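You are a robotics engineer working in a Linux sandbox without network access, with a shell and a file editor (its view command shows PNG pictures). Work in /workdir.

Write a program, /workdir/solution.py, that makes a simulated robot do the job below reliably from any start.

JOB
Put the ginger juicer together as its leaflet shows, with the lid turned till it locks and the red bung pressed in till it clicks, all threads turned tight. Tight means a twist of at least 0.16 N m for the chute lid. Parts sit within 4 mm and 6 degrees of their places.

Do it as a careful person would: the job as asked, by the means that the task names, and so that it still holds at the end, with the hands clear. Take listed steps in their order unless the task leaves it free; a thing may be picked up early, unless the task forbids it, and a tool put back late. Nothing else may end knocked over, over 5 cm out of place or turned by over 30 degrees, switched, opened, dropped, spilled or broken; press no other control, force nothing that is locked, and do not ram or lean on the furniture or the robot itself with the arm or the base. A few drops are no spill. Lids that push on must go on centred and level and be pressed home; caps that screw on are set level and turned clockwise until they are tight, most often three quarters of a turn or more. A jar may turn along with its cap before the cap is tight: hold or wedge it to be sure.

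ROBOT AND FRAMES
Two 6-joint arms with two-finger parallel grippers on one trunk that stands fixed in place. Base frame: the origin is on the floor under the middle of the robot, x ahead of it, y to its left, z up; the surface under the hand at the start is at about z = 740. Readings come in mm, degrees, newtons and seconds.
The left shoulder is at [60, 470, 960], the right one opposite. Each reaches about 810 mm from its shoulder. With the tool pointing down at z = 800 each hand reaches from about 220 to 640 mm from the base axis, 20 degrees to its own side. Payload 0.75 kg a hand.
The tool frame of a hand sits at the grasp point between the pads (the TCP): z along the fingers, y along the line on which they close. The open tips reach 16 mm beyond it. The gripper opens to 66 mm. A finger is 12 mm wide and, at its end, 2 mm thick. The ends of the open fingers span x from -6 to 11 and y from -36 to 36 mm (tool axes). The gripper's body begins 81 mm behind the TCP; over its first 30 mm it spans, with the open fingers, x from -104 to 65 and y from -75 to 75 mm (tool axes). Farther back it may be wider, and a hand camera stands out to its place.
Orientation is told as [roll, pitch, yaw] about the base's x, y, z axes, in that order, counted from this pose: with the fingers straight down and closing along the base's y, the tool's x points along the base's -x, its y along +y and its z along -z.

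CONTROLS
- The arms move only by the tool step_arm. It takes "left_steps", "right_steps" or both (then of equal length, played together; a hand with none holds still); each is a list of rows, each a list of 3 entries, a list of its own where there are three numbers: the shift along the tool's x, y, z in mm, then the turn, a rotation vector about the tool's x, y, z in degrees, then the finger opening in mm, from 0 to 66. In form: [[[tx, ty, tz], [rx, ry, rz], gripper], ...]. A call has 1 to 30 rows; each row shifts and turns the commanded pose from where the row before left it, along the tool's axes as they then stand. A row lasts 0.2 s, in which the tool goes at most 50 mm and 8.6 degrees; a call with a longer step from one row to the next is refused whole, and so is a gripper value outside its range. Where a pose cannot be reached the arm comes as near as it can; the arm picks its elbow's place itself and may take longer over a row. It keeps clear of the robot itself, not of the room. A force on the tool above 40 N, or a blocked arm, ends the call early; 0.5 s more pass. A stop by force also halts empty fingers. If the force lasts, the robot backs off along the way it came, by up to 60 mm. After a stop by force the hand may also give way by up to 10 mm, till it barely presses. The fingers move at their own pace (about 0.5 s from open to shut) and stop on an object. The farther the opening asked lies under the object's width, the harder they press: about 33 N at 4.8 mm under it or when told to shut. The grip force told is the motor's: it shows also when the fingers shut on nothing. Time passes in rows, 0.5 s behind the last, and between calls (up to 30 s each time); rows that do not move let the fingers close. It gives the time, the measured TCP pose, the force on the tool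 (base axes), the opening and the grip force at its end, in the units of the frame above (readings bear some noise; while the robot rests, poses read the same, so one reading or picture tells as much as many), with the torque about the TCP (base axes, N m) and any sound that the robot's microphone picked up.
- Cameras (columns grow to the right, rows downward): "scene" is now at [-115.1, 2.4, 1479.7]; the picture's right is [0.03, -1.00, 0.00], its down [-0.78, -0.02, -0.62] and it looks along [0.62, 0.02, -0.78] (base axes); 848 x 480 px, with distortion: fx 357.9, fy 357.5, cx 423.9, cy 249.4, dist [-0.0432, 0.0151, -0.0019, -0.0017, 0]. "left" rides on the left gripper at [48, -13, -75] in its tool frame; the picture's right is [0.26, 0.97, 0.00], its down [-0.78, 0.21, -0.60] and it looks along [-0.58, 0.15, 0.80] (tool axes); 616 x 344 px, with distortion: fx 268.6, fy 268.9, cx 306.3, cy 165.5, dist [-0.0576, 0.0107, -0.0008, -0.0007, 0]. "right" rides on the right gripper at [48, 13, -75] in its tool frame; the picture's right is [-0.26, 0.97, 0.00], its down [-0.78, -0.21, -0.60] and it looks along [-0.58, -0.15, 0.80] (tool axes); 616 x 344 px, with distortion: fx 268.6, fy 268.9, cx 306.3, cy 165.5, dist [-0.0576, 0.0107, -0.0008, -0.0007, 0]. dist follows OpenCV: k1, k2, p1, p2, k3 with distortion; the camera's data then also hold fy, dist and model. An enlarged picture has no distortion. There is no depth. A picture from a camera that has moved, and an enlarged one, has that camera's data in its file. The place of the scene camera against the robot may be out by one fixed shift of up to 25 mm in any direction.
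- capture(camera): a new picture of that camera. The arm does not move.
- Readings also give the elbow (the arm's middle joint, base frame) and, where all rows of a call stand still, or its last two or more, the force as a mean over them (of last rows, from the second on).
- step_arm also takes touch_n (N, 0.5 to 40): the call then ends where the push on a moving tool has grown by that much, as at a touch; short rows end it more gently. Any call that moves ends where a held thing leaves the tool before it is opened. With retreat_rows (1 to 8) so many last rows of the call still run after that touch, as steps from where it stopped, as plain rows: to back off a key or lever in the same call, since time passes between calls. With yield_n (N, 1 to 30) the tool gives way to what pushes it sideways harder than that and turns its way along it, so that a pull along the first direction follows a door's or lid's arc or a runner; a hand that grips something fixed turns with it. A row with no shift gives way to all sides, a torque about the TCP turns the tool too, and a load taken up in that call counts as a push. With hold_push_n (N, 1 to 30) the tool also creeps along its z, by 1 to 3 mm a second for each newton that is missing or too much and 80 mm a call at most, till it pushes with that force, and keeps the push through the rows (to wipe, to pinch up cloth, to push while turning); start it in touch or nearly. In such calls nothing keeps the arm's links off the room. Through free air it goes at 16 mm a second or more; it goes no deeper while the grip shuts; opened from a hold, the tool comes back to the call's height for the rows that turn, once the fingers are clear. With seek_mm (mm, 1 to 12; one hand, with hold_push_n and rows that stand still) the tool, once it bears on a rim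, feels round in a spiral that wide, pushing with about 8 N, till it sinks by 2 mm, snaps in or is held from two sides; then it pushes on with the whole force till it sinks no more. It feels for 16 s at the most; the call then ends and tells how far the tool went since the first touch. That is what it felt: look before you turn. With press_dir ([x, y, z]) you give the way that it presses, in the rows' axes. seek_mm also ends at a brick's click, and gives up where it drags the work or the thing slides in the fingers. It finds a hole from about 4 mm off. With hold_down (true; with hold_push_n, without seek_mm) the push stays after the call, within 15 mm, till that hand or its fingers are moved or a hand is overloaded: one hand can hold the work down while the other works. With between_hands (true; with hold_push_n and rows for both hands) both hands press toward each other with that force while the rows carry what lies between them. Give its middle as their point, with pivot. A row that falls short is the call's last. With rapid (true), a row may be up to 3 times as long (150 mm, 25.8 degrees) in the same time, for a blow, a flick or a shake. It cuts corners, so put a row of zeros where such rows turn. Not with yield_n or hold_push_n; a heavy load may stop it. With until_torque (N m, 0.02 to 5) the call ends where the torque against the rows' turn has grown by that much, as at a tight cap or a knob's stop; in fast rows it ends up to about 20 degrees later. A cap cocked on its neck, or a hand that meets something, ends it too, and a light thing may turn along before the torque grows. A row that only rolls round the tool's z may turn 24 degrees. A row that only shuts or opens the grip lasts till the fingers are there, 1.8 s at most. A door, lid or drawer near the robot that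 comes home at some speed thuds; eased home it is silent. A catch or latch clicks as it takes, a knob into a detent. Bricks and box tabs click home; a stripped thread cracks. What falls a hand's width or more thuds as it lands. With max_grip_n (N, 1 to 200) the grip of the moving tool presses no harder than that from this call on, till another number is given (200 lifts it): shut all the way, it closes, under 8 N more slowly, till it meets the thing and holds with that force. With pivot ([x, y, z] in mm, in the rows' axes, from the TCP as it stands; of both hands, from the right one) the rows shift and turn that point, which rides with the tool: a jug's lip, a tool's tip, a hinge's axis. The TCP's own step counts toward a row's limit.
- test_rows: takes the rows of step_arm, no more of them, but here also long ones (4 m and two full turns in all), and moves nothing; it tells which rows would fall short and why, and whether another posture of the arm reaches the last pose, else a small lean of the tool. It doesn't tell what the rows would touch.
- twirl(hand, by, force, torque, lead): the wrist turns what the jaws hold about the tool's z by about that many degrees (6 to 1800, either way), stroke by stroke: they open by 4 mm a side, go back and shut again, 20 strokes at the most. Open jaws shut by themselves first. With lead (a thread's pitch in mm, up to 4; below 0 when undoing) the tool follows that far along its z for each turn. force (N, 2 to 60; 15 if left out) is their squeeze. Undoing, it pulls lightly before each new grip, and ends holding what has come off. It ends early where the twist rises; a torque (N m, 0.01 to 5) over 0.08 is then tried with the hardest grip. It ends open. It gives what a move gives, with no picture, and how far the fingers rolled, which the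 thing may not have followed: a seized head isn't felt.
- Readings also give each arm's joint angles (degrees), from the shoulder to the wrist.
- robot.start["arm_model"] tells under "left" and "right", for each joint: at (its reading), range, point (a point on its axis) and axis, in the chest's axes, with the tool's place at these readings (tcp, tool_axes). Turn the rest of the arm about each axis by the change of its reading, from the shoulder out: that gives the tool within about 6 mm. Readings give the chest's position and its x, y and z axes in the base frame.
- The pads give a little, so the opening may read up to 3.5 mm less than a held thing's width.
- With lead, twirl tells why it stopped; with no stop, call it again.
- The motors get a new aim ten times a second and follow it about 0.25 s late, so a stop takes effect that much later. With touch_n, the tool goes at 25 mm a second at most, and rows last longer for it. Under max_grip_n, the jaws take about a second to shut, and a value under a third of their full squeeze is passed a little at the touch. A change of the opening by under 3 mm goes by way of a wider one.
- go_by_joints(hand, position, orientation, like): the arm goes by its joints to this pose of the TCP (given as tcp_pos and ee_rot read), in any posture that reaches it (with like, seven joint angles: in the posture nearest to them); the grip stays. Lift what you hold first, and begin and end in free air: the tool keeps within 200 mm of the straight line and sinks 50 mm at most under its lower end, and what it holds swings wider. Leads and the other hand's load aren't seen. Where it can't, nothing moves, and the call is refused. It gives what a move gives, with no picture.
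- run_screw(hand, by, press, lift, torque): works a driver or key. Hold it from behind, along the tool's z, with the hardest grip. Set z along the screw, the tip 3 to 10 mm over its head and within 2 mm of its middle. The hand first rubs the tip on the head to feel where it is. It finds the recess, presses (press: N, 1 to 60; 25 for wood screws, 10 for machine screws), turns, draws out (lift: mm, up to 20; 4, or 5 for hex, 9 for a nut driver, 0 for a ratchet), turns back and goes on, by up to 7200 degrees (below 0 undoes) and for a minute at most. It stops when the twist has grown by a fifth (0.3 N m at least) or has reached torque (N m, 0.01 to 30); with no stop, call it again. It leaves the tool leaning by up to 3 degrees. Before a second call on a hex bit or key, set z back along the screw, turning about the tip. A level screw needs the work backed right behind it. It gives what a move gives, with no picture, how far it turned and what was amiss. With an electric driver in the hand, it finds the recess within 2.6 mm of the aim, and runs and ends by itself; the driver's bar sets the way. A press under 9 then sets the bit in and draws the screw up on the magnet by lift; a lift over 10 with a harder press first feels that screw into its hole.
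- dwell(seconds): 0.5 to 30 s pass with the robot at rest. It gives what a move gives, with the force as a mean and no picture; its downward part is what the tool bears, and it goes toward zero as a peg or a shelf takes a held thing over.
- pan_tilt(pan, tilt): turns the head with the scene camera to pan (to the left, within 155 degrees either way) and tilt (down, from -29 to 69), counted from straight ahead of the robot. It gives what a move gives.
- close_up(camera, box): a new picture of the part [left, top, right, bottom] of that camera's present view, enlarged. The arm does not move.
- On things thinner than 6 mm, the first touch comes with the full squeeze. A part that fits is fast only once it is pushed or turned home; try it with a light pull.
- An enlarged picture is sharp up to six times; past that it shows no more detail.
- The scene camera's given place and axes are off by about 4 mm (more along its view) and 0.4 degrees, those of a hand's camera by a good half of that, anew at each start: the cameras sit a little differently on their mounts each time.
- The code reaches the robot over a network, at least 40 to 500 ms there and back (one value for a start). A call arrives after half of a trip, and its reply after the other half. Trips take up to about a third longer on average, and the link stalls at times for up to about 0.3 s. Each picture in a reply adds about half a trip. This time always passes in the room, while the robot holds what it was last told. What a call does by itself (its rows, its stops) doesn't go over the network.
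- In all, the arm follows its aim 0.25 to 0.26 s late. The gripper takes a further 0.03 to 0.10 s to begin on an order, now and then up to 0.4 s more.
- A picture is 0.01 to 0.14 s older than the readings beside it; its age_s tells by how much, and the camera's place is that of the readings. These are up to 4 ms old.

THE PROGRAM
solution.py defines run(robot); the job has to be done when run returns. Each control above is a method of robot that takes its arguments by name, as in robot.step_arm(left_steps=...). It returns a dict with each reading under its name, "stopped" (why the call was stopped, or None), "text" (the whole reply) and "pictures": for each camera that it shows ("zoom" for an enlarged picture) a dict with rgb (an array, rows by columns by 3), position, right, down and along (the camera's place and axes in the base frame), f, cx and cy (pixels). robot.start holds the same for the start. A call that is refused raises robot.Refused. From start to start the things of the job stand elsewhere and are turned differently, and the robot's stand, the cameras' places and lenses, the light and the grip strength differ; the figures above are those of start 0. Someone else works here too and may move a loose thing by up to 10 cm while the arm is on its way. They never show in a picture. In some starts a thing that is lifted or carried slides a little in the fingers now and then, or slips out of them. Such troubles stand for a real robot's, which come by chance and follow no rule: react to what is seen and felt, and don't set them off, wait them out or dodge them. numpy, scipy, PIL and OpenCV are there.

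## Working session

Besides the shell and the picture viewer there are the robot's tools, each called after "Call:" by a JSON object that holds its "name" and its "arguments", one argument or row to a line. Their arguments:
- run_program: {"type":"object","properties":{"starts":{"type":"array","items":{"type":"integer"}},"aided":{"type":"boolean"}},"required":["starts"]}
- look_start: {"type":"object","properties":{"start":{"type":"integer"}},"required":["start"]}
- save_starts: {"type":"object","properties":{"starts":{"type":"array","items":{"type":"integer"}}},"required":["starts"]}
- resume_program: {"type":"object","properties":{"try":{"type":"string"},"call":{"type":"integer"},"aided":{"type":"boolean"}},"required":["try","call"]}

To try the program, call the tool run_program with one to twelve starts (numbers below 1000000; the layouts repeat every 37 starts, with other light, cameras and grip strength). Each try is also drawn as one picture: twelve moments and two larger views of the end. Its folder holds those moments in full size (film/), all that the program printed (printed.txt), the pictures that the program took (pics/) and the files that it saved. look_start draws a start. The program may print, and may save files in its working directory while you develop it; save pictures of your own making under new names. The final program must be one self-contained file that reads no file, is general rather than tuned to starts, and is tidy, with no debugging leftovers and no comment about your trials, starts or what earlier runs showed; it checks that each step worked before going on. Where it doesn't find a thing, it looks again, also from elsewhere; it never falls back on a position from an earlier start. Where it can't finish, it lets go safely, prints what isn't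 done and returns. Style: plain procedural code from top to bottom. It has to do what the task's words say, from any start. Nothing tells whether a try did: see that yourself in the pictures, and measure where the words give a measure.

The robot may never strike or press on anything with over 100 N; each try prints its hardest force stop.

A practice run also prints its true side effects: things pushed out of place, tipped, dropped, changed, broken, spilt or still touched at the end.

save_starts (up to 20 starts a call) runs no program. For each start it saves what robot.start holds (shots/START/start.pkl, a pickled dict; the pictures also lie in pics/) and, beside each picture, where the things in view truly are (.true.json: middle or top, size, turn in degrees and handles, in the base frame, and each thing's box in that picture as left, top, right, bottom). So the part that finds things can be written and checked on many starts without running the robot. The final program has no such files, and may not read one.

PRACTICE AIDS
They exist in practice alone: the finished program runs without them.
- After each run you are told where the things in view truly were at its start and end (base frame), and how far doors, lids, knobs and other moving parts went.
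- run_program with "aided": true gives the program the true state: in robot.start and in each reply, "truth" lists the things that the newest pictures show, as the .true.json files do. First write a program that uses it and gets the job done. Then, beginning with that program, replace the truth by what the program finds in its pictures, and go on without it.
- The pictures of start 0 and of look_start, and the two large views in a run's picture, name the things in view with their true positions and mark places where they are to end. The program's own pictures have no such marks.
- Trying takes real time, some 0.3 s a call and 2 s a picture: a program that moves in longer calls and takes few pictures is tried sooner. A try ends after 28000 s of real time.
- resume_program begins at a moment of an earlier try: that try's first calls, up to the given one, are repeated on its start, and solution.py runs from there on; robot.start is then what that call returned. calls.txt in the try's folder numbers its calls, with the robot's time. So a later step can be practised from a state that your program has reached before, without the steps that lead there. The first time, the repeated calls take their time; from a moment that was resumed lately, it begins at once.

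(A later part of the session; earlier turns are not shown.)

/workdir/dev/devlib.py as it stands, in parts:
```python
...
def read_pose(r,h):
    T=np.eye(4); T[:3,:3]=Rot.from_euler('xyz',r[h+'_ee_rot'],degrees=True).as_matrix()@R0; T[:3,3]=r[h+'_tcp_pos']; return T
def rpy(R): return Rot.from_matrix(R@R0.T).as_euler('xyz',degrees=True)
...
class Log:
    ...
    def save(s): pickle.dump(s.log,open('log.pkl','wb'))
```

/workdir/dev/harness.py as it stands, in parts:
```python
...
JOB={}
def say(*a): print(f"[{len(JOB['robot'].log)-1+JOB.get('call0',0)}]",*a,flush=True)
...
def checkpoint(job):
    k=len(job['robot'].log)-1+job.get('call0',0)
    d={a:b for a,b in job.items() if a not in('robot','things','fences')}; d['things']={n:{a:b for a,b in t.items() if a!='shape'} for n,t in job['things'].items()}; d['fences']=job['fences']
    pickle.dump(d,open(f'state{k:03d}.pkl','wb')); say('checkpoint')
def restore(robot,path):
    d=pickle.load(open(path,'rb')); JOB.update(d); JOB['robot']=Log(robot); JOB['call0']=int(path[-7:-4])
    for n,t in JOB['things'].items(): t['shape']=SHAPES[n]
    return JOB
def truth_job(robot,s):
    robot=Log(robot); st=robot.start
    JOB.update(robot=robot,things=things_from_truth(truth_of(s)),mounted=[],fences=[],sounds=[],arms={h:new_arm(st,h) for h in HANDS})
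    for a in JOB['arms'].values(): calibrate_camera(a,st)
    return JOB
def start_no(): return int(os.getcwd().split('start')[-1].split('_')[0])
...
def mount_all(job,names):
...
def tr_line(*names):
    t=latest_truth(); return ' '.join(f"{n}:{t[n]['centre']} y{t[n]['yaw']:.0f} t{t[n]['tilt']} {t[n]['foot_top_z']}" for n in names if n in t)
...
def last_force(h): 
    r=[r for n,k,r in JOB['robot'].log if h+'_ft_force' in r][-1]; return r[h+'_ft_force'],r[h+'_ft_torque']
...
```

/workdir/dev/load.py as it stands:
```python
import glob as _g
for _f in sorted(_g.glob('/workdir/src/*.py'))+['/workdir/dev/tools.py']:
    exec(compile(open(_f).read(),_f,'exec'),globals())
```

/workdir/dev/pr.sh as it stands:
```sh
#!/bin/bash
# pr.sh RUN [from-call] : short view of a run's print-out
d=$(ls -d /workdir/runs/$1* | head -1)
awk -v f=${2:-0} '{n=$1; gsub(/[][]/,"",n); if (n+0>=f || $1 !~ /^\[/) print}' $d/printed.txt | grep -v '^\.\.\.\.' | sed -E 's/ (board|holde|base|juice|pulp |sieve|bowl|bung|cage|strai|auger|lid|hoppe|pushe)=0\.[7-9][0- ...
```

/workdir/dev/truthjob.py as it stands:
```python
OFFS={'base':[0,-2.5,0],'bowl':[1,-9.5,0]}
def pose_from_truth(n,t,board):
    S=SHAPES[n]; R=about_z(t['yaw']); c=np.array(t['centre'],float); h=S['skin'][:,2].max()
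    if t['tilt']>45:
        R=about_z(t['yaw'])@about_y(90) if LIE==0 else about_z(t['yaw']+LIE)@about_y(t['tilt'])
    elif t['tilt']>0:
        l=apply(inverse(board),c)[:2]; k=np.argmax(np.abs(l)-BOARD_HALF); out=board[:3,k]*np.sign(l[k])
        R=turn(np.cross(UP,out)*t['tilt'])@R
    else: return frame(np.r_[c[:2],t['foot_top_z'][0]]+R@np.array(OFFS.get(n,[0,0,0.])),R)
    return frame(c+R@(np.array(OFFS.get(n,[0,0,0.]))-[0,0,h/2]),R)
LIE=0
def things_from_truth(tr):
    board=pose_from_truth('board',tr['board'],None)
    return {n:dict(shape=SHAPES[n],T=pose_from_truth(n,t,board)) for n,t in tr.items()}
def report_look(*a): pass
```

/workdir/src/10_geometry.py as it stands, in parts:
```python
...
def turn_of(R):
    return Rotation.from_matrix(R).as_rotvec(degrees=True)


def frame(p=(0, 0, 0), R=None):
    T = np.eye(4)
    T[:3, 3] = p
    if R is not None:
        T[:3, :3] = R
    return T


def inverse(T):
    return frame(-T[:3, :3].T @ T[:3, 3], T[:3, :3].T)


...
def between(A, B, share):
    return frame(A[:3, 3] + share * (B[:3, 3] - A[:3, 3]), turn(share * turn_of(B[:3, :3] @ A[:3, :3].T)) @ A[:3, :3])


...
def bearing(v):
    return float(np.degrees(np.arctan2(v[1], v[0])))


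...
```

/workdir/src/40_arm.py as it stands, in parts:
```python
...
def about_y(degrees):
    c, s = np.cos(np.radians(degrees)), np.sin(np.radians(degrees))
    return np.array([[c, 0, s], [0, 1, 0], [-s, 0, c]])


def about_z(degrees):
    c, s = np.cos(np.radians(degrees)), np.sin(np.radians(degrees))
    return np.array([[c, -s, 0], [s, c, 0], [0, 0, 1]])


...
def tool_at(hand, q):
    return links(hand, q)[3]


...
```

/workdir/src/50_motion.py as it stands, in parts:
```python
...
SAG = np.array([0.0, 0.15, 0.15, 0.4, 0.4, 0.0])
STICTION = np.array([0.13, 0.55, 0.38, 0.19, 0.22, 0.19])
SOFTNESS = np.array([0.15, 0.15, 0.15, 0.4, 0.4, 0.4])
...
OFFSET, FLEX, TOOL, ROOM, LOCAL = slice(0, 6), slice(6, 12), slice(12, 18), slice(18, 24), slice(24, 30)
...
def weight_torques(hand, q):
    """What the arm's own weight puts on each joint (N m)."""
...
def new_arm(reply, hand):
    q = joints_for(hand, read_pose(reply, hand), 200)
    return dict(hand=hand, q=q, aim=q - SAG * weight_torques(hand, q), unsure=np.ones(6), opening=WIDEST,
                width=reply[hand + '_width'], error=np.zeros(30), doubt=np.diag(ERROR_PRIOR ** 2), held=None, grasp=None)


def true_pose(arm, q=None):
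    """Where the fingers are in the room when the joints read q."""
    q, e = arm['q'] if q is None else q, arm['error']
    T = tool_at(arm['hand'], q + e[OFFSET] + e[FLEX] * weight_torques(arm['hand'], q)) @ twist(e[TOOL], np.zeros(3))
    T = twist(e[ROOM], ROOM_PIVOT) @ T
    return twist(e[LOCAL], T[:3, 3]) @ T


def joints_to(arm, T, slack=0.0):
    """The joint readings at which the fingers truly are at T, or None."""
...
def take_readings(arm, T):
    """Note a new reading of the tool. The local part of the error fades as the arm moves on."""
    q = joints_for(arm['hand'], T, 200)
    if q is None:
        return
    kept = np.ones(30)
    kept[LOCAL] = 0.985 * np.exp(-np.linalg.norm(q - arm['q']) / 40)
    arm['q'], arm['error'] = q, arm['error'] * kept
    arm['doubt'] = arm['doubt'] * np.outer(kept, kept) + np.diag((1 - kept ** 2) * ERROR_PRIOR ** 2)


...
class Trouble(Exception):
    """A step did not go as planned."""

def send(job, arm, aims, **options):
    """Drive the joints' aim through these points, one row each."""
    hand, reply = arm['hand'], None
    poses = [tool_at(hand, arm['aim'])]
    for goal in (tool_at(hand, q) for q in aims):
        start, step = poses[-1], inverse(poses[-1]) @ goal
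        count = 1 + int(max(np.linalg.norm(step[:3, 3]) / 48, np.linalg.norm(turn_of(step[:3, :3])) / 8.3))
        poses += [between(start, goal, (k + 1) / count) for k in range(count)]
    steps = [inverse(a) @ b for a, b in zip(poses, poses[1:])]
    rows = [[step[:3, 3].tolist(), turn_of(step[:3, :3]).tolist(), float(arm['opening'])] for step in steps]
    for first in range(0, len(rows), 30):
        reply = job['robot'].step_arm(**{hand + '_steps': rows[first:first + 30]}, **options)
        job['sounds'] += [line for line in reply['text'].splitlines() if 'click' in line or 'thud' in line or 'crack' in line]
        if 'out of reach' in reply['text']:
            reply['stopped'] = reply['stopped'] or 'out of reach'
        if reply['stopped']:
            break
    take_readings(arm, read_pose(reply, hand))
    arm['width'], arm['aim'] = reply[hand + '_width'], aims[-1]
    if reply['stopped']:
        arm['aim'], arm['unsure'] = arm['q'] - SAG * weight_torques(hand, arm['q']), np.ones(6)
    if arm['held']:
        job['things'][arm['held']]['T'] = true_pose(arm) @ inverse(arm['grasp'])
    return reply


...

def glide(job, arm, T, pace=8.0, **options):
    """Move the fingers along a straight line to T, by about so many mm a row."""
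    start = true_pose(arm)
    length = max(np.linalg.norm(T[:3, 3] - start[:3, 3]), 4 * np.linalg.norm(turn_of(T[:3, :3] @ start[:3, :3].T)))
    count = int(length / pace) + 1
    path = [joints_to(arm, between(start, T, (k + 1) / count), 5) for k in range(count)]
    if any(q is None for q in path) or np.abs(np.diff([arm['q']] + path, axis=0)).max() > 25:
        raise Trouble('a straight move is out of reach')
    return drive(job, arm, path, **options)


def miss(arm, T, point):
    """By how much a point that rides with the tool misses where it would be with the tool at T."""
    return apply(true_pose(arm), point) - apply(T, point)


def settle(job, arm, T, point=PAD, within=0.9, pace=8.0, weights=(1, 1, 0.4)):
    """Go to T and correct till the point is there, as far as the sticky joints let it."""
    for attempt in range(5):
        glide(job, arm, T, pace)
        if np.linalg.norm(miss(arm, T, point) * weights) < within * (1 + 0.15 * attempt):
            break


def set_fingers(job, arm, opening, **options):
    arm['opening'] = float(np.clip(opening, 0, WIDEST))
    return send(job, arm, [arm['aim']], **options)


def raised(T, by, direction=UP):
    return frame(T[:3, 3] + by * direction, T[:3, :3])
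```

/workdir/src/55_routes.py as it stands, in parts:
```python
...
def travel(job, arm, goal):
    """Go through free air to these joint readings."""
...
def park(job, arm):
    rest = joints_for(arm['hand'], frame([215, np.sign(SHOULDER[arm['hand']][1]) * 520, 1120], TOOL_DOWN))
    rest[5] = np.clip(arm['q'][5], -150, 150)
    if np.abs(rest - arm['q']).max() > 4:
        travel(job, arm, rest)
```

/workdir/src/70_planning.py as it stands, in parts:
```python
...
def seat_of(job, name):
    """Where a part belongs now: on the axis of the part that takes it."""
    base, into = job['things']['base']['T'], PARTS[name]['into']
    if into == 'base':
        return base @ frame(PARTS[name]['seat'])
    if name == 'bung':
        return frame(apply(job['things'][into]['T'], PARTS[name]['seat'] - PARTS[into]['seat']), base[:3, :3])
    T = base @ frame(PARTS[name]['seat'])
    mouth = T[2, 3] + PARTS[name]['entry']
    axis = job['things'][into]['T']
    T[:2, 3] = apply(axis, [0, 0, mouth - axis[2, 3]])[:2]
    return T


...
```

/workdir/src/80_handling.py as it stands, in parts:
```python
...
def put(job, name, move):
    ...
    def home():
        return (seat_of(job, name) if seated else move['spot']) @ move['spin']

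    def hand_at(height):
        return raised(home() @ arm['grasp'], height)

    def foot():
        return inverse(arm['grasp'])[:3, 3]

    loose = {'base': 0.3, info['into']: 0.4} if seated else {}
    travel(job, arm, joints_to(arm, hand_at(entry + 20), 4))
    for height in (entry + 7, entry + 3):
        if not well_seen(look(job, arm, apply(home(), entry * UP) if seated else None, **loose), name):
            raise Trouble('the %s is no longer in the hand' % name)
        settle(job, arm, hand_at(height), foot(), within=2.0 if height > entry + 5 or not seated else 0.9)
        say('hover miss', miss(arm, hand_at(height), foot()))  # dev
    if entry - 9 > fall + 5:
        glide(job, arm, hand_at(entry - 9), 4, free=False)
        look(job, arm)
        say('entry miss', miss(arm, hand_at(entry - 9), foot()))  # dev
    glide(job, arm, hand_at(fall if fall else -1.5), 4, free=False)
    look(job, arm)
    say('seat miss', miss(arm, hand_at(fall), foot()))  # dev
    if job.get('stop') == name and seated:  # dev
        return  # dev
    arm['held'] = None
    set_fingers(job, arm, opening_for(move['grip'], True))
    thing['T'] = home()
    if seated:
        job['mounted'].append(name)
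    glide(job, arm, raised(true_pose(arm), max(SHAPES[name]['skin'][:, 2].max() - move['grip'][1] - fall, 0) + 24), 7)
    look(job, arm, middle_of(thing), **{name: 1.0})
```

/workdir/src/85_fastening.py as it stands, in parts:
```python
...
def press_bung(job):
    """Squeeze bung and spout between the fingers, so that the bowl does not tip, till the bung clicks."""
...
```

```bash
cd /workdir; dev/pr.sh 017_start2
```

```text
zero [-0.1 -0.1 -0.1] [-0.01 -0.01 0.04 0.01 -0.03 -0.02] [8.9, 4.3, -2.2] 9.4
zero [-0.2 -0.1 -0.2] [-0. -0.01 0.06 0. -0.05 -0.01] [9.0, 4.4, -1.8] 10.1
zero [-0.3 -0.2 -0.2] [-0.01 -0.03 0.09 0.01 -0.06 -0.02] [9.4, 3.9, -1.6] 10.9
zero [-0.4 -0.3 -0.2] [-0.02 -0.06 0.12 0.02 -0.06 -0.04] [7.9, 3.1, -1.6] 11.7
zero [-0.5 -0.3 -0.2] [0.05 -0.07 0.14 -0.22 -0.07 0.22] [8.4, 3.1, -1.2] 12.4
zero [-0.5 -0.4 -0.2] [0.03 -0.08 0.15 -0.2 -0.07 0.2] [7.6, 3.4, -1.7] 13.2
zero [-0.7 -0.2 -0.3] [0.08 -0.08 0.18 -0.24 -0.09 0.27] [7.7, 2.7, -2.3] 14.0
dwell [-0.8 -0.3 -0.3] [0.07 -0.11 0.21 -0.23 -0.1 0.25] [7.3, 3.0, -2.3] 15.5
dwell [-0.9 -0.4 -0.3] [0.06 -0.13 0.23 -0.22 -0.11 0.24] [6.4, 2.8, -2.4] 17.1
dwell [-1. -0.4 -0.3] [0.06 -0.14 0.25 -0.23 -0.11 0.25] [5.8, 2.5, -2.0] 18.6
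tiny [-1.1 -0.5 -0.3] [0.05 -0.2 0.36 -0.22 -0.26 0.23] [5.5, 2.4, -2.3] 19.4
tiny [-1.1 -0.5 -0.3] [0.05 -0.2 0.36 -0.22 -0.26 0.23] [6.0, 1.9, -1.4] 20.2
tiny [-1.1 -0.5 -0.2] [0.05 -0.21 0.35 -0.22 -0.24 0.23] [4.8, 2.6, -1.4] 20.9
tiny [-1.2 -0.6 -0.2] [0.04 -0.24 0.38 -0.21 -0.24 0.22] [5.3, 1.8, -1.1] 21.7
tiny [-1.2 -0.6 -0.2] [0.04 -0.24 0.38 -0.21 -0.24 0.22] [5.1, 2.7, -2.2] 22.5
tiny [-1.2 -0.6 -0.2] [0.04 -0.24 0.38 -0.21 -0.24 0.22] [5.0, 2.0, -1.4] 23.3
tiny [-1.2 -0.6 -0.1] [0.04 -0.25 0.37 -0.21 -0.22 0.22] [4.3, 2.0, -1.6] 24.0
tiny [-1.2 -0.7 -0.1] [0.02 -0.25 0.38 -0.2 -0.22 0.19] [4.4, 2.2, -1.9] 24.8
tiny [-1.2 -0.7 -0.1] [0.02 -0.25 0.38 -0.2 -0.22 0.19] [4.4, 2.1, -2.3] 25.6
tiny [-1.3 -0.9 0.1] [-0. -0.3 0.4 -0.18 -0.19 0.15] [3.6, 2.1, -1.8] 26.3
y.5 [-1.3 -0.9 0.1] [-0. -0.3 0.4 -0.18 -0.19 0.15] [5.4, 2.4, -2.9] 27.1
y.5 [-1.3 -1. 0.1] [-0.02 -0.31 0.4 -0.17 -0.19 0.12] [5.2, 1.6, -1.5] 27.9
y.5 [-1.4 -1. 0.1] [-0.01 -0.33 0.42 -0.18 -0.2 0.13] [3.9, 0.7, -0.1] 28.6
y.5 [-1.4 -1. 0.2] [-0.01 -0.34 0.41 -0.17 -0.18 0.13] [4.4, 0.8, 0.0] 29.4
y.5 [-1.4 -1. 0.2] [-0.01 -0.34 0.41 -0.17 -0.18 0.13] [4.3, 1.2, -1.2] 30.2
y.5 [-1.6 -0.7 0.1] [0.05 -0.34 0.44 -0.22 -0.2 0.23] [7.6, 2.4, -1.0] 30.9
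y.5 [-1.7 -0.3 0.] [0.13 -0.32 0.44 -0.27 -0.22 0.35] [6.6, 2.6, -0.6] 31.7
y.5 [-1.7 -0.3 0.] [0.13 -0.32 0.44 -0.27 -0.22 0.35] [7.2, 2.5, -0.6] 32.5
y.5 [-2. -0.1 -0.1] [0.18 -0.34 0.49 -0.31 -0.25 0.43] [7.5, 3.2, -0.9] 33.2
y.5 [-2.2 0.2 -0.1] [0.25 -0.35 0.5 -0.35 -0.25 0.53] [7.9, 2.4, -0.6] 34.0
y.5 [-2.9 1.4 -0.1] [0.48 -0.39 0.55 -0.44 -0.26 0.72] [5.9, 1.9, -1.1] 34.8
y.5 [-3.4 2.3 0.] [0.69 -0.42 0.57 -0.66 -0.24 1.2] [6.0, 1.5, -1.0] 35.5
pm8 [-0.8 -4.5 -0.2] [-0.64 -0.41 0.59 0.21 -0.29 -0.96] [9.0, 3.9, -1.7] 36.4
pm8 [-3.5 2.2 -0.7] [0.78 -0.44 0.81 -1.01 -0.67 1.21] [9.3, 2.8, -1.5] 37.2
pm8 [-1.2 -3.9 -1.1] [-0.35 -0.4 0.87 -0.45 -0.77 -0.5] [9.1, 3.8, -1.9] 38.0
pm8 [-3.5 1.7 -0.9] [0.69 -0.44 0.87 -0.95 -0.72 1.08] [1.0, -0.9, -3.3] 38.7
pm8 [-0.8 -4.8 -0.9] [-0.51 -0.42 0.84 -0.41 -0.72 -0.59] [1.1, 0.9, -3.2] 39.5
pm8 [-3.4 2.1 -0.5] [0.75 -0.45 0.78 -1. -0.63 1.17] [6.8, 3.3, -1.8] 40.3
pm8 [-1.2 -4.4 -0.6] [-0.41 -0.49 0.86 -0.48 -0.67 -0.44] [4.4, 2.0, -2.6] 41.0
pm8 [-3.5 1.5 -0.6] [0.66 -0.49 0.86 -0.93 -0.66 1.02] [-0.2, -0.3, -2.3] 41.8
pm8 [-1.7 -4.5 -0.9] [-0.4 -0.46 0.83 -0.49 -0.47 -0.41] [-0.9, -0.3, -4.8] 42.6
pm8 [-4. 1.7 -0.6] [0.73 -0.52 0.86 -0.97 -0.54 1.12] [-1.4, -1.6, -2.4] 43.4
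loop [-4.2 1.9 -0.5] [0.88 -0.51 0.8 -1.38 -0.38 1.51] [-4.3, -0.9, -0.7] 44.7
loop [-4.3 3.1 0.] [1.12 -0.51 0.68 -1.61 -0.25 2.02] [-0.8, 0.9, -2.8] 46.1
loop [-4. 2.9 0.2] [1.04 -0.54 0.7 -1.49 -0.35 1.75] [-0.6, -0.6, -2.2] 47.5
loop [-4.1 2.3 0.2] [0.96 -0.55 0.68 -1.5 -0.22 1.79] [0.6, 1.6, -1.8] 48.8
loop [-3.9 2.2 0.4] [0.91 -0.55 0.64 -1.39 -0.18 1.55] [-1.8, -0.5, -2.5] 50.2
loop [-3.2 1.3 0.6] [0.71 -0.56 0.63 -1.26 -0.27 1.25] [0.0, 0.5, -0.3] 51.6
loop [-3.5 2.2 0.6] [0.88 -0.55 0.62 -1.38 -0.26 1.51] [2.3, 0.4, 0.0] 52.9
loop [-3.4 2.2 0.7] [0.87 -0.55 0.59 -1.37 -0.24 1.5] [2.3, 1.5, -2.8] 54.3
loop0 [-3.5 2.3 0.8] [0.9 -0.61 0.68 -1.39 -0.36 1.54] [5.7, 3.0, -1.3] 56.3
loop0 [-3.4 2.8 0.9] [1. -0.61 0.69 -1.54 -0.46 1.86] [6.0, 3.6, 0.0] 58.2
loop0 [-3.5 2.8 1.] [0.99 -0.64 0.7 -1.46 -0.45 1.68] [3.0, 0.6, -2.3] 60.2
loop0 [-3.6 3.3 1.1] [1.01 -0.63 0.67 -1.29 -0.43 1.56] [-2.0, 0.0, -2.1] 62.2
loop0 [-4.2 4.9 1.2] [1.35 -0.63 0.65 -1.6 -0.4 2.23] [1.6, 1.9, -2.9] 64.1
loop0 [-3.9 3.6 1.3] [1.11 -0.68 0.69 -1.43 -0.39 1.86] [2.2, 2.1, -2.3] 66.1
joints [-4.1 -0.9 -4.4] [0.18 0.15 0.61 -0.29 0.05 0.13] [-7.6, -2.8, -0.9] 66.9
joints [-5.7 2.7 -6.1] [0.86 0.4 0.62 -0.61 -0.02 1.13] [-7.6, -3.8, 0.9] 67.8
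joints [-4. -0.9 -6.2] [0.17 0.45 0.58 -0.28 -0.03 0.12] [0.2, -0.8, 0.4] 68.6
joints [-5.2 3. -6.1] [0.88 0.5 0.5 -0.63 0.01 1.16] [-8.2, -3.6, 0.2] 69.4
joints [-3.7 -0.6 -6.] [0.2 0.49 0.48 -0.3 0.03 0.16] [-0.9, 0.0, 0.3] 70.2
joints [-5.1 3.2 -6.3] [0.9 0.55 0.48 -0.64 -0.03 1.2] [-7.5, -3.7, 0.5] 71.0
joints [-3.4 -0.3 -6.3] [0.23 0.56 0.5 -0.32 -0.16 0.21] [1.3, 1.0, 0.9] 71.8
joints [-5. 3.6 -6.2] [0.97 0.54 0.5 -0.69 -0.14 1.29] [-5.7, -3.1, 0.4] 72.6
```

```bash
cd /workdir; cat > solution.py <<'E'
exec(open('/workdir/dev/harness.py').read())
from devlib import rpy
def run(robot):
    job=truth_job(robot,start_no()); rng=np.random.default_rng(1); R=job['robot']
    def go(arm,aim):
        T=tool_at(arm['hand'],aim); r=R.go_by_joints(hand=arm['hand'],position=T[:3,3].tolist(),orientation=rpy(T[:3,:3]).tolist())
        take_readings(arm,read_pose(r,arm['hand'])); arm['aim']=aim; return r
    try:
        park(job,job['arms']['left']); arm=job['arms']['right']; h='right'
        for P,tilt in (([505,22,990],37),([420,-330,900],22)):
            az=bearing(np.array(P)-SHOULDER[h]); T0=frame(P,about_z(az)@about_y(-tilt)@TOOL_DOWN)
            q0=joints_to(arm,T0); travel(job,arm,q0)
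            centre=q0-SAG*weight_torques(h,q0); print('q0',q0,weight_torques(h,q0))
            for a in (3,1,0,-0.5,-1,-1.5,-2,-2.5,-3,-1,0,0.5,1,1.5,2,2.5,3):
                r=go(arm,centre+a*STICTION); print('stair',a,((arm['q']-q0)/STICTION).round(2),last_force(h)[0],round(r['time'],1))
            print(r['text'])
            for k in range(12):
                T=raised(T0,1,rng.normal(size=3)*3); q=joints_to(arm,T); d=q-arm['q']
                go(arm,q-SAG*weight_torques(h,q)+STICTION*np.sign(d))
                print('go',d.round(2),(arm['q']-q).round(2),miss(arm,T,PAD).round(1))
    finally:
        job['robot'].save(); print('.'*1500)
E
```

```text
(no output)
```

Call:
{"name": "run_program", "arguments": {
  "starts": [2],
  "aided": true
}}

```text
start 2: the program ran to its end; ended at 60 s after 61 calls; force stops 0; side effects: none; picture: runs/018_start2/film.png
truly, at the start (base frame, mm): juicer base middle [552.0, -24.0, 816.0], turned -54.0 degrees; juice cup middle [580.0, -243.0, 788.0], turned -91.0 degrees; froth sieve middle [459.0, -425.0, 752.0], turned -145.0 degrees; pulp cup middle [360.0, -202.0, 788.0], turned 94.0 degrees; juicing bowl middle [603.0, 246.0, 783.0], turned 6.0 degrees; wiper cage middle [421.0, 349.0, 777.0], turned -36.0 degrees; strainer screen middle [404.0, 195.0, 779.0], turned 46.0 degrees; juicer auger middle [289.0, 371.0, 773.0], turned -167.0 degrees; feed hopper middle [328.0, -30.0, 768.0], turned 110.0 degrees; ginger pusher middle [308.0, -274.0, 791.0], turned 76.0 degrees; spout bung middle [353.0, -341.0, 769.0], turned -91.0 degrees; chute lid middle [574.0, -360.0, 778.0], turned 84.0 degrees; juicer prep board middle [472.0, -17.0, 746.0], turned -91.0 degrees; bung holder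 middle [353.0, -341.0, 759.0], turned -91.0 degrees
truly, at the end (base frame, mm): juicer base middle [552.0, -24.0, 816.0], turned -54.0 degrees; juice cup middle [580.0, -243.0, 788.0], turned -91.0 degrees; froth sieve middle [459.0, -425.0, 752.0], turned -145.0 degrees; pulp cup middle [360.0, -202.0, 788.0], turned 94.0 degrees; juicing bowl middle [603.0, 246.0, 783.0], turned 6.0 degrees; wiper cage middle [421.0, 349.0, 777.0], turned -36.0 degrees; strainer screen middle [404.0, 195.0, 779.0], turned 46.0 degrees; juicer auger middle [289.0, 371.0, 773.0], turned -167.0 degrees; feed hopper middle [328.0, -30.0, 768.0], turned 110.0 degrees; ginger pusher middle [308.0, -274.0, 791.0], turned 76.0 degrees; spout bung middle [353.0, -341.0, 769.0], turned -91.0 degrees; chute lid middle [574.0, -360.0, 778.0], turned 84.0 degrees; bung holder middle [353.0, -341.0, 759.0], turned -91.0 degrees; juicer prep board middle [472.0, -17.0, 746.0], turned -91.0 degrees; compress cloth middle [773.0, -425.0, 749.0], its own corners [[662.0, -281.0, 741.0], [856.0, -283.0, 744.0], [868.0, -553.0, 741.0], [669.0, -561.0, 741.0]], 45% lying open
12 -0.14  0.09 -0.3  -0.26  0.42] [0.3 0.4 0.8]
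go [ 0.06 -0.1  -0.2   0.17  0.6  -0.14] [-0.08  0.1   0.02  0.61 -0.22 -0.81] [ 0.2  0.8 -0.5]
go [ 0.55  0.3  -0.24 -0.93  0.04  1.53] [ 0.12 -0.04  0.13 -0.21  0.01 -0.03] [-0.9  0.1 -0.5]
go [ 0.22  0.13 -0.83 -0.02  0.6   0.54] [-0.   -0.16  0.2  -0.13 -0.14 -0.22] [-0.4 -0.5  0.1]
go [ 0.21 -0.23  0.88 -0.02 -0.54  0.54] [-0.08  0.09 -0.07  0.04 -0.32 -0.33] [1.5 0.1 0.2]
go [-1.19 -0.12 -0.88  0.84  1.3  -1.58] [-0.15  0.06 -0.06  0.27  0.09 -0.6 ] [ 0.1 -0.5 -0.2]
go [ 0.24 -0.08  0.94 -0.31 -0.96  0.71] [ 0.04 -0.05 -0.37 -0.18  0.22  0.15] [1.6 0.5 2.1]
go [ 0.73  0.6   0.15 -0.36 -0.55  1.02] [-0.16 -0.05  0.08  0.34 -0.33 -0.49] [ 0.8 -0.2  0.4]
go [ 0.36 -0.68  0.49 -0.48  0.49  0.79] [ 0.03  0.08 -0.03 -0.06 -0.24  0.12] [0.9 0.4 0. ]
go [-0.01  1.07 -0.59  0.04 -0.28 -0.09] [ 0.06 -0.18  0.16 -0.08 -0.08  0.17] [-0.6  0.   0.4]
go [ 0.18 -0.21 -0.62 -0.08  0.92  0.18] [ 0.08 -0.01 -0.01 -0.2   0.13  0.2 ] [-0.4 -0.  -0. ]
.........................................................................................................................................................................................................................................................................................................................................................................................................................................................................................................................................................................................................................................................................................................................................................................................................................................................................................................................................................................................................................................................................................................................................................................................................................................................................................................................................................................................................................................................................................................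...................................................
```

```bash
cd /workdir; dev/pr.sh 018_start2 | grep -v '^left\|^chest\|^head'
```

```text
q0 [47.87 41.34 47.9 -0. 53.76 -0.] [0. 9.02 4.08 0. 0.48 0.]
stair 3 [1.62 1.07 2.43 3.94 1.29 0.62] [-2.9, -3.5, 1.2] 10.0
stair 1 [1.76 1.25 2.3 1.75 -0.29 0.68] [2.0, 2.0, -1.0] 10.8
stair 0 [0.88 1.36 0.17 1.62 0.4 -0.59] [-2.4, -2.6, -6.4] 11.6
stair -0.5 [0.41 1.13 0.39 0.95 -0.75 -0.88] [4.6, 6.2, -4.0] 12.4
stair -1 [-0.74 0.82 -0.79 1.01 -0.68 -2.38] [9.8, 12.7, -0.3] 13.2
stair -1.5 [-1.01 0.7 -1.62 0.26 -0.79 -2.5] [1.6, 1.8, -5.6] 13.9
stair -2 [-1.84 0.1 -1.88 -0.19 -0.66 -3.08] [1.0, 2.3, -5.6] 14.7
stair -2.5 [-2.04 -0.58 -2.33 -0.93 -2.27 -3.11] [5.5, 5.7, -4.0] 15.5
stair -3 [-3. -1.21 -2.43 -1.27 -2.81 -3.8] [3.2, 5.1, -4.6] 16.3
stair -1 [-2.4 -1.42 -2.04 -1.38 -1.14 -3.04] [7.5, 8.4, 3.3] 17.1
stair 0 [-1.36 -1.3 -1.5 -0.07 0.39 -1.22] [-6.1, -7.6, 0.0] 17.8
stair 0.5 [-0.99 -1.04 -1.2 0.63 0.58 -1.03] [-0.4, -0.5, 2.6] 18.6
stair 1 [0.14 -0.87 0.39 0.3 -0.78 0.2] [0.7, -0.6, 4.2] 19.4
stair 1.5 [0.18 -0.59 1.54 0.54 -0.73 0.5] [-3.6, -3.4, 1.7] 20.2
stair 2 [0.67 -0.14 1.85 1.22 -0.13 0.79] [0.5, 0.0, 2.8] 20.9
stair 2.5 [0.96 0.33 2.02 3.2 0.21 1.08] [0.5, 0.5, 3.4] 21.7
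stair 3 [1.96 1.41 2.5 3.06 2.13 2.22] [-7.7, -9.1, -0.9] 22.5
time: 22.5
right_tcp_pos: [499.1, 22.3, 973.2]
right_ee_rot: [1.0, -34.8, 47.2]
right_ft_force: [-7.7, -9.1, -0.9]
right_ft_torque: [0.3, -0.11, 0.02]
right_width: 65.9
right_finger_force: 0.0
right_joint angles: [48.1, 42.3, 0.0, 48.7, 0.6, 54.3, 0.4]
right_elbow: [224.0, -286.9, 1142.0]
go [-0.16 0.04 -2.62 -0.65 0.39 -0.31] [0.06 0.26 0.02 -0.07 0.12 -0.01] [-0.6 0.1 -3.4]
go [0.35 -1.25 1.72 -0.23 -0.87 0.52] [-0.03 0.6 -0.44 0.1 0.04 -0.02] [1. 1. -3.9]
go [-0.22 -0.35 0.03 0.09 0.12 -0.28] [-0.01 0.14 0.44 0.15 -0.27 -0.12] [-0.5 -0.1 -4.2]
go [-0.3 0.01 -0.8 0.08 0.49 -0.27] [0.04 0.12 0.01 0.11 0.07 -0.06] [-0.7 0.4 -1.7]
go [0.16 -0.91 2.01 -0.27 -1.29 0.31] [-0.17 0.63 -0.48 0.27 0.25 -0.32] [1.4 -0.2 -4.3]
go [-0.1 0.35 -1.4 -0.07 0.65 -0.01] [-0.05 -0.26 -0.01 0.01 -0.03 -0.15] [0.5 -0.4 3.2]
go [0.31 -0.81 1.77 -0.21 -0.67 0.48] [0.11 0.64 -0.5 -0.29 0.17 0.08] [0.4 1.2 -4.]
go [0.09 0.8 -2.68 0.14 1.57 0.17] [-0.04 -0.68 0.51 0.02 -0.33 0.09] [-0.2 -0.8 4.9]
go [-0.06 -2.95 6.7 0.04 -3.25 -0.2] [0.02 0.5 -0.32 0.31 -0.08 -0.12] [0.1 1.8 -3.2]
go [-0.11 2.25 -4.83 -0.24 2.48 -0.] [-0.1 -0.49 0.28 0.04 -0.29 -0.2] [0.6 -0.8 4.3]
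go [-0.78 1.18 -1.19 0.61 0.51 -0.88] [-0.12 -0.69 0.59 -0. -0.5 -0.12] [0.7 -1.3 4.8]
go [0.51 1.96 -3.5 -0.3 2.14 0.61] [-0.02 -0.75 0.77 0.11 -0.52 -0.18] [-0.7 -0.6 4.2]
q0 [21.25 1.26 124.04 -0. 32.71 0.] [0. 4.62 3.27 -0. 0.33 0.]
stair 3 [3.14 1.95 1.73 1.33 1.21 4.12] [1.1, 0.4, 4.1] 37.4
stair 1 [3.18 2.12 1.45 1.04 1.73 1.91] [-1.5, 0.2, -6.0] 38.2
stair 0 [1.15 1.38 0.44 0.28 1.69 0.75] [0.1, -0.3, -6.8] 39.0
stair -0.5 [0.49 0.78 0.25 0.21 0.36 0.88] [1.1, 0.0, -6.8] 39.7
stair -1 [0.03 -0.05 0.21 -1.43 -1.6 0.5] [4.1, 1.0, -6.0] 40.5
stair -1.5 [0.11 -0.16 -0.56 -1.68 -1.35 -0.21] [0.3, -0.1, -7.2] 41.3
stair -2 [-0.29 -0.65 -1.4 -2.82 -0.97 0.98] [1.6, 0.9, -6.5] 42.1
stair -2.5 [-1.53 -1.06 -1.94 -2.16 -1.29 -0.34] [1.6, 0.6, -7.3] 42.9
stair -3 [-2.9 -2.08 -2.14 -3.7 -2.5 -1.78] [2.0, 1.3, -4.5] 43.6
stair -1 [-1.67 -2.18 -2.01 -2.62 -2.92 -0.49] [2.2, -0.1, 4.5] 44.4
stair 0 [-0.94 -1.41 -0.71 0.28 -1.17 -0.58] [0.6, 0.2, 3.1] 45.2
stair 0.5 [-0.08 -0.56 -0.63 0.45 -0.24 0.31] [2.0, 0.1, 3.6] 46.0
stair 1 [-0.25 0.09 -0.41 1.75 0.48 0.08] [1.8, 1.0, 4.3] 46.8
stair 1.5 [0.85 0.27 0.75 0.92 0.74 1.97] [1.8, 1.1, 5.1] 47.5
stair 2 [1.35 0.95 0.82 1.65 1.63 3.17] [-0.9, -0.3, 2.7] 48.3
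stair 2.5 [1.79 1.52 1.16 2.18 2.79 3.53] [-1.1, -0.8, 3.4] 49.1
stair 3 [2.45 1.94 2.04 2.6 1.58 4.1] [1.6, 0.1, 4.7] 49.9
time: 49.9
right_tcp_pos: [412.1, -329.8, 888.2]
right_ee_rot: [0.7, -19.8, 20.3]
right_ft_force: [1.6, 0.1, 4.7]
right_ft_torque: [-0.01, 0.3, 0.0]
right_width: 65.9
right_finger_force: 0.0
right_joint angles: [21.6, 2.4, 0.0, 124.6, 0.5, 33.2, 0.8]
right_elbow: [127.0, -443.1, 1256.9]
go [-1.07 -1.66 -0.14 0.03 -0.38 -1.92] [-0.03 0.09 -0. 0.06 0.01 -0.13] [-0.1 -0.2 -0.6]
go [0.13 0.57 -0.24 -0.12 -0.44 0.27] [0.12 -0.14 0.09 -0.3 -0.26 0.42] [0.3 0.4 0.8]
go [0.06 -0.1 -0.2 0.17 0.6 -0.14] [-0.08 0.1 0.02 0.61 -0.22 -0.81] [0.2 0.8 -0.5]
go [0.55 0.3 -0.24 -0.93 0.04 1.53] [0.12 -0.04 0.13 -0.21 0.01 -0.03] [-0.9 0.1 -0.5]
go [0.22 0.13 -0.83 -0.02 0.6 0.54] [-0. -0.16 0.2 -0.13 -0.14 -0.22] [-0.4 -0.5 0.1]
go [0.21 -0.23 0.88 -0.02 -0.54 0.54] [-0.08 0.09 -0.07 0.04 -0.32 -0.33] [1.5 0.1 0.2]
go [-1.19 -0.12 -0.88 0.84 1.3 -1.58] [-0.15 0.06 -0.06 0.27 0.09 -0.6] [0.1 -0.5 -0.2]
go [0.24 -0.08 0.94 -0.31 -0.96 0.71] [0.04 -0.05 -0.37 -0.18 0.22 0.15] [1.6 0.5 2.1]
go [0.73 0.6 0.15 -0.36 -0.55 1.02] [-0.16 -0.05 0.08 0.34 -0.33 -0.49] [0.8 -0.2 0.4]
go [0.36 -0.68 0.49 -0.48 0.49 0.79] [0.03 0.08 -0.03 -0.06 -0.24 0.12] [0.9 0.4 0.]
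go [-0.01 1.07 -0.59 0.04 -0.28 -0.09] [0.06 -0.18 0.16 -0.08 -0.08 0.17] [-0.6 0. 0.4]
go [0.18 -0.21 -0.62 -0.08 0.92 0.18] [0.08 -0.01 -0.01 -0.2 0.13 0.2] [-0.4 -0. -0.]
```

```bash
cd /workdir
python3 - <<'E'
p='src/50_motion.py'; s=open(p).read()
a=s.index("def send("); b=s.index("def glide(")
new='''def note_reply(job, arm, reply, aim):
    job['sounds'] += [line for line in reply['text'].splitlines() if 'click' in line or 'thud' in line or 'crack' in line]
    if 'out of reach' in reply['text']:
        reply['stopped'] = reply['stopped'] or 'out of reach'
    take_readings(arm, read_pose(reply, arm['hand']))
    arm['width'] = reply[arm['hand'] + '_width']
    arm['aim'] = aim_for(arm, arm['q'], 0) if reply['stopped'] else aim
    if arm['held']:
        job['things'][arm['held']]['T'] = true_pose(arm) @ inverse(arm['grasp'])


def aim_for(arm, q, way):
    """What to ask of the joints so that they come to rest at q, each arriving from the side given by way."""
    load = weight_torques(arm['hand'], q)
    return q - SAG * load + (STICTION + LOAD_STICTION * np.abs(load)) * way + arm['trim']


def send(job, arm, aims, **options):
    """Drive the joints' aim through these points, one row each."""
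    hand = arm['hand']
    poses = [tool_at(hand, arm['aim'])]
    for goal in (tool_at(hand, q) for q in aims):
        start, step = poses[-1], inverse(poses[-1]) @ goal
        count = 1 + int(max(np.linalg.norm(step[:3, 3]) / 48, np.linalg.norm(turn_of(step[:3, :3])) / 8.3))
        poses += [between(start, goal, (k + 1) / count) for k in range(count)]
    steps = [inverse(a) @ b for a, b in zip(poses, poses[1:])]
    rows = [[step[:3, 3].tolist(), turn_of(step[:3, :3]).tolist(), float(arm['opening'])] for step in steps]
    for first in range(0, len(rows), 30):
        reply = job['robot'].step_arm(**{hand + '_steps': rows[first:first + 30]}, **options)
        note_reply(job, arm, reply, aims[-1])
        if reply['stopped']:
            break
    return reply


def drive(job, arm, path, **options):
    """Move through these joint readings."""
    aims, behind, way = [], arm['q'], np.zeros(6)
    for q in path:
        ahead = np.abs(q - behind) > 0.1
        way, behind = np.where(ahead, np.sign(q - behind), way), np.where(ahead, q, behind)
        aims.append(aim_for(arm, q, way))
    return send(job, arm, aims, **options)


def nudge(job, arm, T, free=True):
    """A short and exact move to T. In free air, what it misses by is trimmed off the moves that follow."""
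    q = joints_to(arm, T, 5)
    if q is None or np.abs(q - arm['q']).max() > 25:
        raise Trouble('a pose is out of reach')
    way = np.sign(q - arm['q']) * np.clip(np.abs(q - arm['q']) / 0.12, 0, 1)
    aim = aim_for(arm, q, way)
    asked = tool_at(arm['hand'], aim)
    try:
        reply = job['robot'].go_by_joints(
            hand=arm['hand'], position=asked[:3, 3].tolist(), like=np.insert(aim, 2, 0).tolist(),
            orientation=Rotation.from_matrix(asked[:3, :3] @ TOOL_DOWN).as_euler('xyz', degrees=True).tolist())
        note_reply(job, arm, reply, aim)
    except job['robot'].Refused as e:  # dev
        say('REFUSED', e)  # dev
        reply = send(job, arm, [aim])  # dev
    except job['robot'].Refused:
        reply = send(job, arm, [aim])
    if free and not reply['stopped']:
        arm['trim'] = np.clip(arm['trim'] + 0.35 * (q - arm['q']), -0.8, 0.8)
    return reply


'''
s=s[:a]+new+s[b:]
s=s.replace("STICTION = np.array([0.13, 0.55, 0.38, 0.19, 0.22, 0.19])","STICTION = np.array([0.11, 0.05, 0.08, 0.17, 0.19, 0.17])\nLOAD_STICTION = np.array([0.0, 0.1, 0.1, 0.0, 0.0, 0.0])")
s=s.replace("unsure=np.ones(6)","trim=np.zeros(6)")
a=s.index("def settle("); b=s.index("def set_fingers(")
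s=s[:a]+'''def settle(job, arm, T, point=PAD, within=0.9, weights=(1, 1, 0.5)):
    """Go to T and correct till the point is there, as far as the sticky joints let it."""
    if np.linalg.norm(miss(arm, T, point)) > 12:
        glide(job, arm, T)
    for attempt in range(8):
        if np.linalg.norm(miss(arm, T, point) * weights) < within * (1 + 0.1 * attempt):
            break
        nudge(job, arm, T)
        say('  nudge', miss(arm, T, point), arm['trim'])  # dev


'''+s[b:]
s=s.replace("    arm['q'], arm['error'] = q, arm['error'] * kept\n","    arm['q'], arm['error'], arm['trim'] = q, arm['error'] * kept, arm['trim'] * kept[LOCAL]\n")
open(p,'w').write(s)
p='src/80_handling.py'; s=open(p).read()
s=s.replace(", free=False)",")")
open(p,'w').write(s)
p='dev/harness.py'; s=open(p).read()
s=s.replace("    for n,t in JOB['things'].items(): t['shape']=SHAPES[n]\n","    for n,t in JOB['things'].items(): t['shape']=SHAPES[n]\n    for a in JOB['arms'].values(): a.setdefault('trim',np.zeros(6))\n")
open(p,'w').write(s)
p='src/80_handling.py'; s=open(p).read()
s=s.replace("    thing['T'] = home()\n","    thing['T'] = raised(home(), 6.3 if name == 'bung' and seated else 0)\n")
s=s.replace("""    glide(job, arm, hand_at(fall if fall else -1.5), 4)
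""","""    if name == 'bung':
        for k in range(3):
            nudge(job, arm, hand_at(fall), False); say('down', miss(arm, hand_at(fall), foot()))
            if miss(arm, hand_at(fall), foot())[2] < 1: break
    else:
        glide(job, arm, hand_at(fall if fall else -1.5), 4)
""")
open(p,'w').write(s)
E
cat > solution.py <<'E'
exec(open('/workdir/dev/harness.py').read())
def run(robot):
    job=restore(robot,'/workdir/runs/013_start2/state127.pkl'); job['stop']=None
    try:
        mount_all(job,['bung']); say(tr_line('bowl','bung'))
        press_bung(job); checkpoint(job)
    finally:
        job['robot'].save(); print(job['sounds']); print('.'*1500)
E
```

```text
(no output)
```

Call:
{"name": "resume_program", "arguments": {
  "try": "013_start2",
  "call": 127,
  "aided": true
}}

```text
start 2: the program ran to its end; ended at 238 s after 40 calls; force stops 0; side effects: none; picture: runs/019_start2/film.png
truly, at the start (base frame, mm): juicer base middle [552.0, -24.0, 816.0], turned -54.0 degrees; juice cup middle [580.0, -243.0, 788.0], turned -91.0 degrees; froth sieve middle [459.0, -425.0, 752.0], turned -145.0 degrees; pulp cup middle [360.0, -202.0, 788.0], turned 94.0 degrees; juicing bowl middle [603.0, 246.0, 783.0], turned 6.0 degrees; wiper cage middle [421.0, 349.0, 777.0], turned -36.0 degrees; strainer screen middle [404.0, 195.0, 779.0], turned 46.0 degrees; juicer auger middle [289.0, 371.0, 773.0], turned -167.0 degrees; feed hopper middle [328.0, -30.0, 768.0], turned 110.0 degrees; ginger pusher middle [308.0, -274.0, 791.0], turned 76.0 degrees; spout bung middle [353.0, -341.0, 769.0], turned -91.0 degrees; chute lid middle [574.0, -360.0, 778.0], turned 84.0 degrees; juicer prep board middle [472.0, -17.0,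 746.0], turned -91.0 degrees; bung holder middle [353.0, -341.0, 759.0], turned -91.0 degrees
truly, at the end (base frame, mm): juicer base middle [552.0, -24.0, 816.0], turned -54.0 degrees; juice cup middle [493.0, 56.0, 798.0], turned -55.0 degrees; froth sieve middle [494.0, 56.0, 832.0], turned -39.0 degrees; pulp cup middle [608.0, -106.0, 798.0], turned -8.0 degrees; juicing bowl middle [558.0, -17.0, 883.0], turned -56.0 degrees; wiper cage middle [421.0, 349.0, 777.0], turned -36.0 degrees; strainer screen middle [404.0, 195.0, 779.0], turned 46.0 degrees; juicer auger middle [289.0, 371.0, 773.0], turned -167.0 degrees; feed hopper middle [328.0, -30.0, 768.0], turned 110.0 degrees; ginger pusher middle [308.0, -274.0, 791.0], turned 76.0 degrees; spout bung middle [507.0, 40.0, 889.0], turned 101.0 degrees; chute lid middle [574.0, -360.0, 778.0], turned 84.0 degrees; juicer prep board middle [472.0, -17.0, 746.0], turned -91.0 degrees; juicer leaflet middle [829.0, 27.0, 873.0], turned -93.0 degrees; bung holder middle [353.0, -341.0, 759.0], turned -91.0 degrees
160]   nudge [-0.77  0.25 -0.07] [-0.05 -0.01 -0.01 -0.1  -0.07  0.03]
[160] miss [-0.77  0.25 -0.07]
[162] look r base=0.75/53 juice=0.87/31 sieve=0.92/37 bowl=0.69/143 cage=0.88/238 bung=0.78/95 all=0.81/597 shift [-0.  -0.2  0.2 -0.   0.1  0. ]  bung: est-true [-0.  -0.   0.1] tilt 1.0/3 foot 884.0
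[162] miss [-0.81 -0.62 -1.19]
[163] pinch 36.6 ['heard: snap']
[164] look r base=0.72/57 juice=0.97/33 sieve=0.93/45 bowl=0.20/132 bung=0.09/79 all=0.43/346 shift [ 0.5  0.7 -0.4 -0.   0.1  0. ]  bung: est-true [-2.  -2.   3.1] tilt 1.0/2 foot 881.0
[164] bowl:[559.0, -17.0, 884.0] y-56 t2 [850.0, 919.0] bung:[508.0, 41.0, 892.0] y101 t2 [881.0, 903.0]
[167] look r base=0.88/52 juice=0.97/33 sieve=0.93/68 bowl=0.79/134 cage=0.90/238 auger=0.77/92 bung=0.14/96 all=0.77/713 shift [-0.4  0.1 -0.1  0.  -0.1  0.2]  bung: est-true [-1.2 -0.8  6.1] tilt 0.9/0 foot 878.0
[167] bowl:[558.0, -17.0, 883.0] y-56 t0 [852.0, 914.0] bung:[507.0, 40.0, 889.0] y101 t0 [878.0, 900.0]
[167] checkpoint
[]
............................................................................................................................................................................................................................................................................................................................................................................................................................................................................................................................................................................................................................................................................................................................................................................................................................................................................................................................................................................................................................................................................................................................................................................................................................................................................................................................................................................................................................................................................................................................................................
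```

```bash
cd /workdir; dev/pr.sh 019_start2
```

```text
[127] checkpoint
[127] PLAN bung right (0, 17, 20.8) 37 1.2 
[131] look r all=0.89/244 shift [-0.6 0.1 -0.4 0.1 0.1 -0.1] bung: est-true [0.1 0.2 0.1] tilt 0.0/0 foot 758.0
[133] nudge [-0.69 -0.41 -0.88] [-0. -0.06 -0.01 0.01 -0.02 -0.05]
[134] look r board=0.59/17 all=0.87/214 shift [-0.2 -0.1 0.4 -0. -0.1 -0.1] bung: est-true [-0. -0.1 0.1] tilt 0.0/0 foot 758.0
[135] take miss [-0.14 0.19 1.22]
[136] width 19.5
[138] look r board=0.56/18 all=0.86/155 shift [0.2 0.3 -0. -0. -0.1 0.2] bung: est-true [0.4 0.1 -0.3] tilt 1.0/0 foot 788.0
[142] look r bowl=0.67/346 all=0.82/1715 shift [0.3 0.1 -0.1 -0.1 -0.1 0.] bung: est-true [-0.1 -1.1 0.9] tilt 6.0/10 foot 902.0
[143] hover miss [-0.65 -0.6 0.28]
[145] look r bowl=0.66/261 all=0.82/1310 shift [0.2 -0.1 0.2 -0. -0. 0.] bung: est-true [-0.3 -0.5 1.4] tilt 2.9/4 foot 891.0
[146] nudge [-0.05 -0.32 -0.08] [0.03 0.13 -0.24 -0.05 0.16 0.01]
[146] hover miss [-0.05 -0.32 -0.08]
[147] down [0.11 1.93 3.04]
[148] down [0.45 1.18 3.71]
[149] down [0.52 1.71 2.81]
[150] look r bowl=0.35/235 all=0.67/747 shift [0.1 0.5 -0.1 -0. -0.1 0.1] bung: est-true [-0.7 -0.2 1.1] tilt 0.8/2 foot 882.0
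[150] seat miss [-0.32 1.52 2.68]
[154] look r bowl=0.57/317 board=0.60/20 all=0.76/1353 shift [-0.3 -0.3 -0.3 -0.1 -0. 0.1] bung: est-true [0.2 -0.1 -0.1] tilt 0.1/3 foot 884.0
[154] checkpoint
[154] bowl:[557.0, -17.0, 883.0] y-56 t0 [852.0, 914.0] bung:[506.0, 39.0, 895.0] y100 t3 [884.0, 907.0]
[154] PINCH right (90, 9, -1) 3.044994030281387 54.47186557525744
[157] look r bowl=0.69/123 all=0.82/727 shift [-0.7 -1. -1.4 0.2 -0. 0.4] bung: est-true [-0. 0.1 -0.1] tilt 0.3/3 foot 884.0
[158] miss [-0.57 0.15 0.74]
[159] look r base=0.66/29 bowl=0.69/131 auger=0.69/45 all=0.84/625 shift [-0.2 0.2 0.3 0. 0. 0.1] bung: est-true [0. -0. 0.] tilt 0.7/3 foot 884.0
[160] nudge [-0.77 0.25 -0.07] [-0.05 -0.01 -0.01 -0.1 -0.07 0.03]
[160] miss [-0.77 0.25 -0.07]
[162] look r bowl=0.69/143 all=0.81/597 shift [-0. -0.2 0.2 -0. 0.1 0.] bung: est-true [-0. -0. 0.1] tilt 1.0/3 foot 884.0
[162] miss [-0.81 -0.62 -1.19]
[163] pinch 36.6 ['heard: snap']
[164] look r bowl=0.20/132 bung=0.09/79 all=0.43/346 shift [0.5 0.7 -0.4 -0. 0.1 0.] bung: est-true [-2. -2. 3.1] tilt 1.0/2 foot 881.0
[164] bowl:[559.0, -17.0, 884.0] y-56 t2 [850.0, 919.0] bung:[508.0, 41.0, 892.0] y101 t2 [881.0, 903.0]
[167] look r bung=0.14/96 all=0.77/713 shift [-0.4 0.1 -0.1 0. -0.1 0.2] bung: est-true [-1.2 -0.8 6.1] tilt 0.9/0 foot 878.0
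[167] bowl:[558.0, -17.0, 883.0] y-56 t0 [852.0, 914.0] bung:[507.0, 40.0, 889.0] y101 t0 [878.0, 900.0]
[167] checkpoint
[]
```

```bash
cd /workdir
python3 - <<'E'
p='src/50_motion.py'; s=open(p).read()
s=s.replace("if 'click' in line or 'thud' in line or 'crack' in line]","if line.startswith('heard')]")
open(p,'w').write(s)
E
cat > solution.py <<'E'
exec(open('/workdir/dev/harness.py').read())
def run(robot):
    job=restore(robot,'/workdir/runs/019_start2/state167.pkl'); job['stop']=None
    job['things']['bung']['T']=seat_of(job,'bung')
    try:
        for n in ['cage','strainer','auger']: mount_all(job,[n]); say(tr_line('bowl',n))
    finally:
        job['robot'].save(); print(job['sounds']); print('.'*1500)
E
```

```text
(no output)
```

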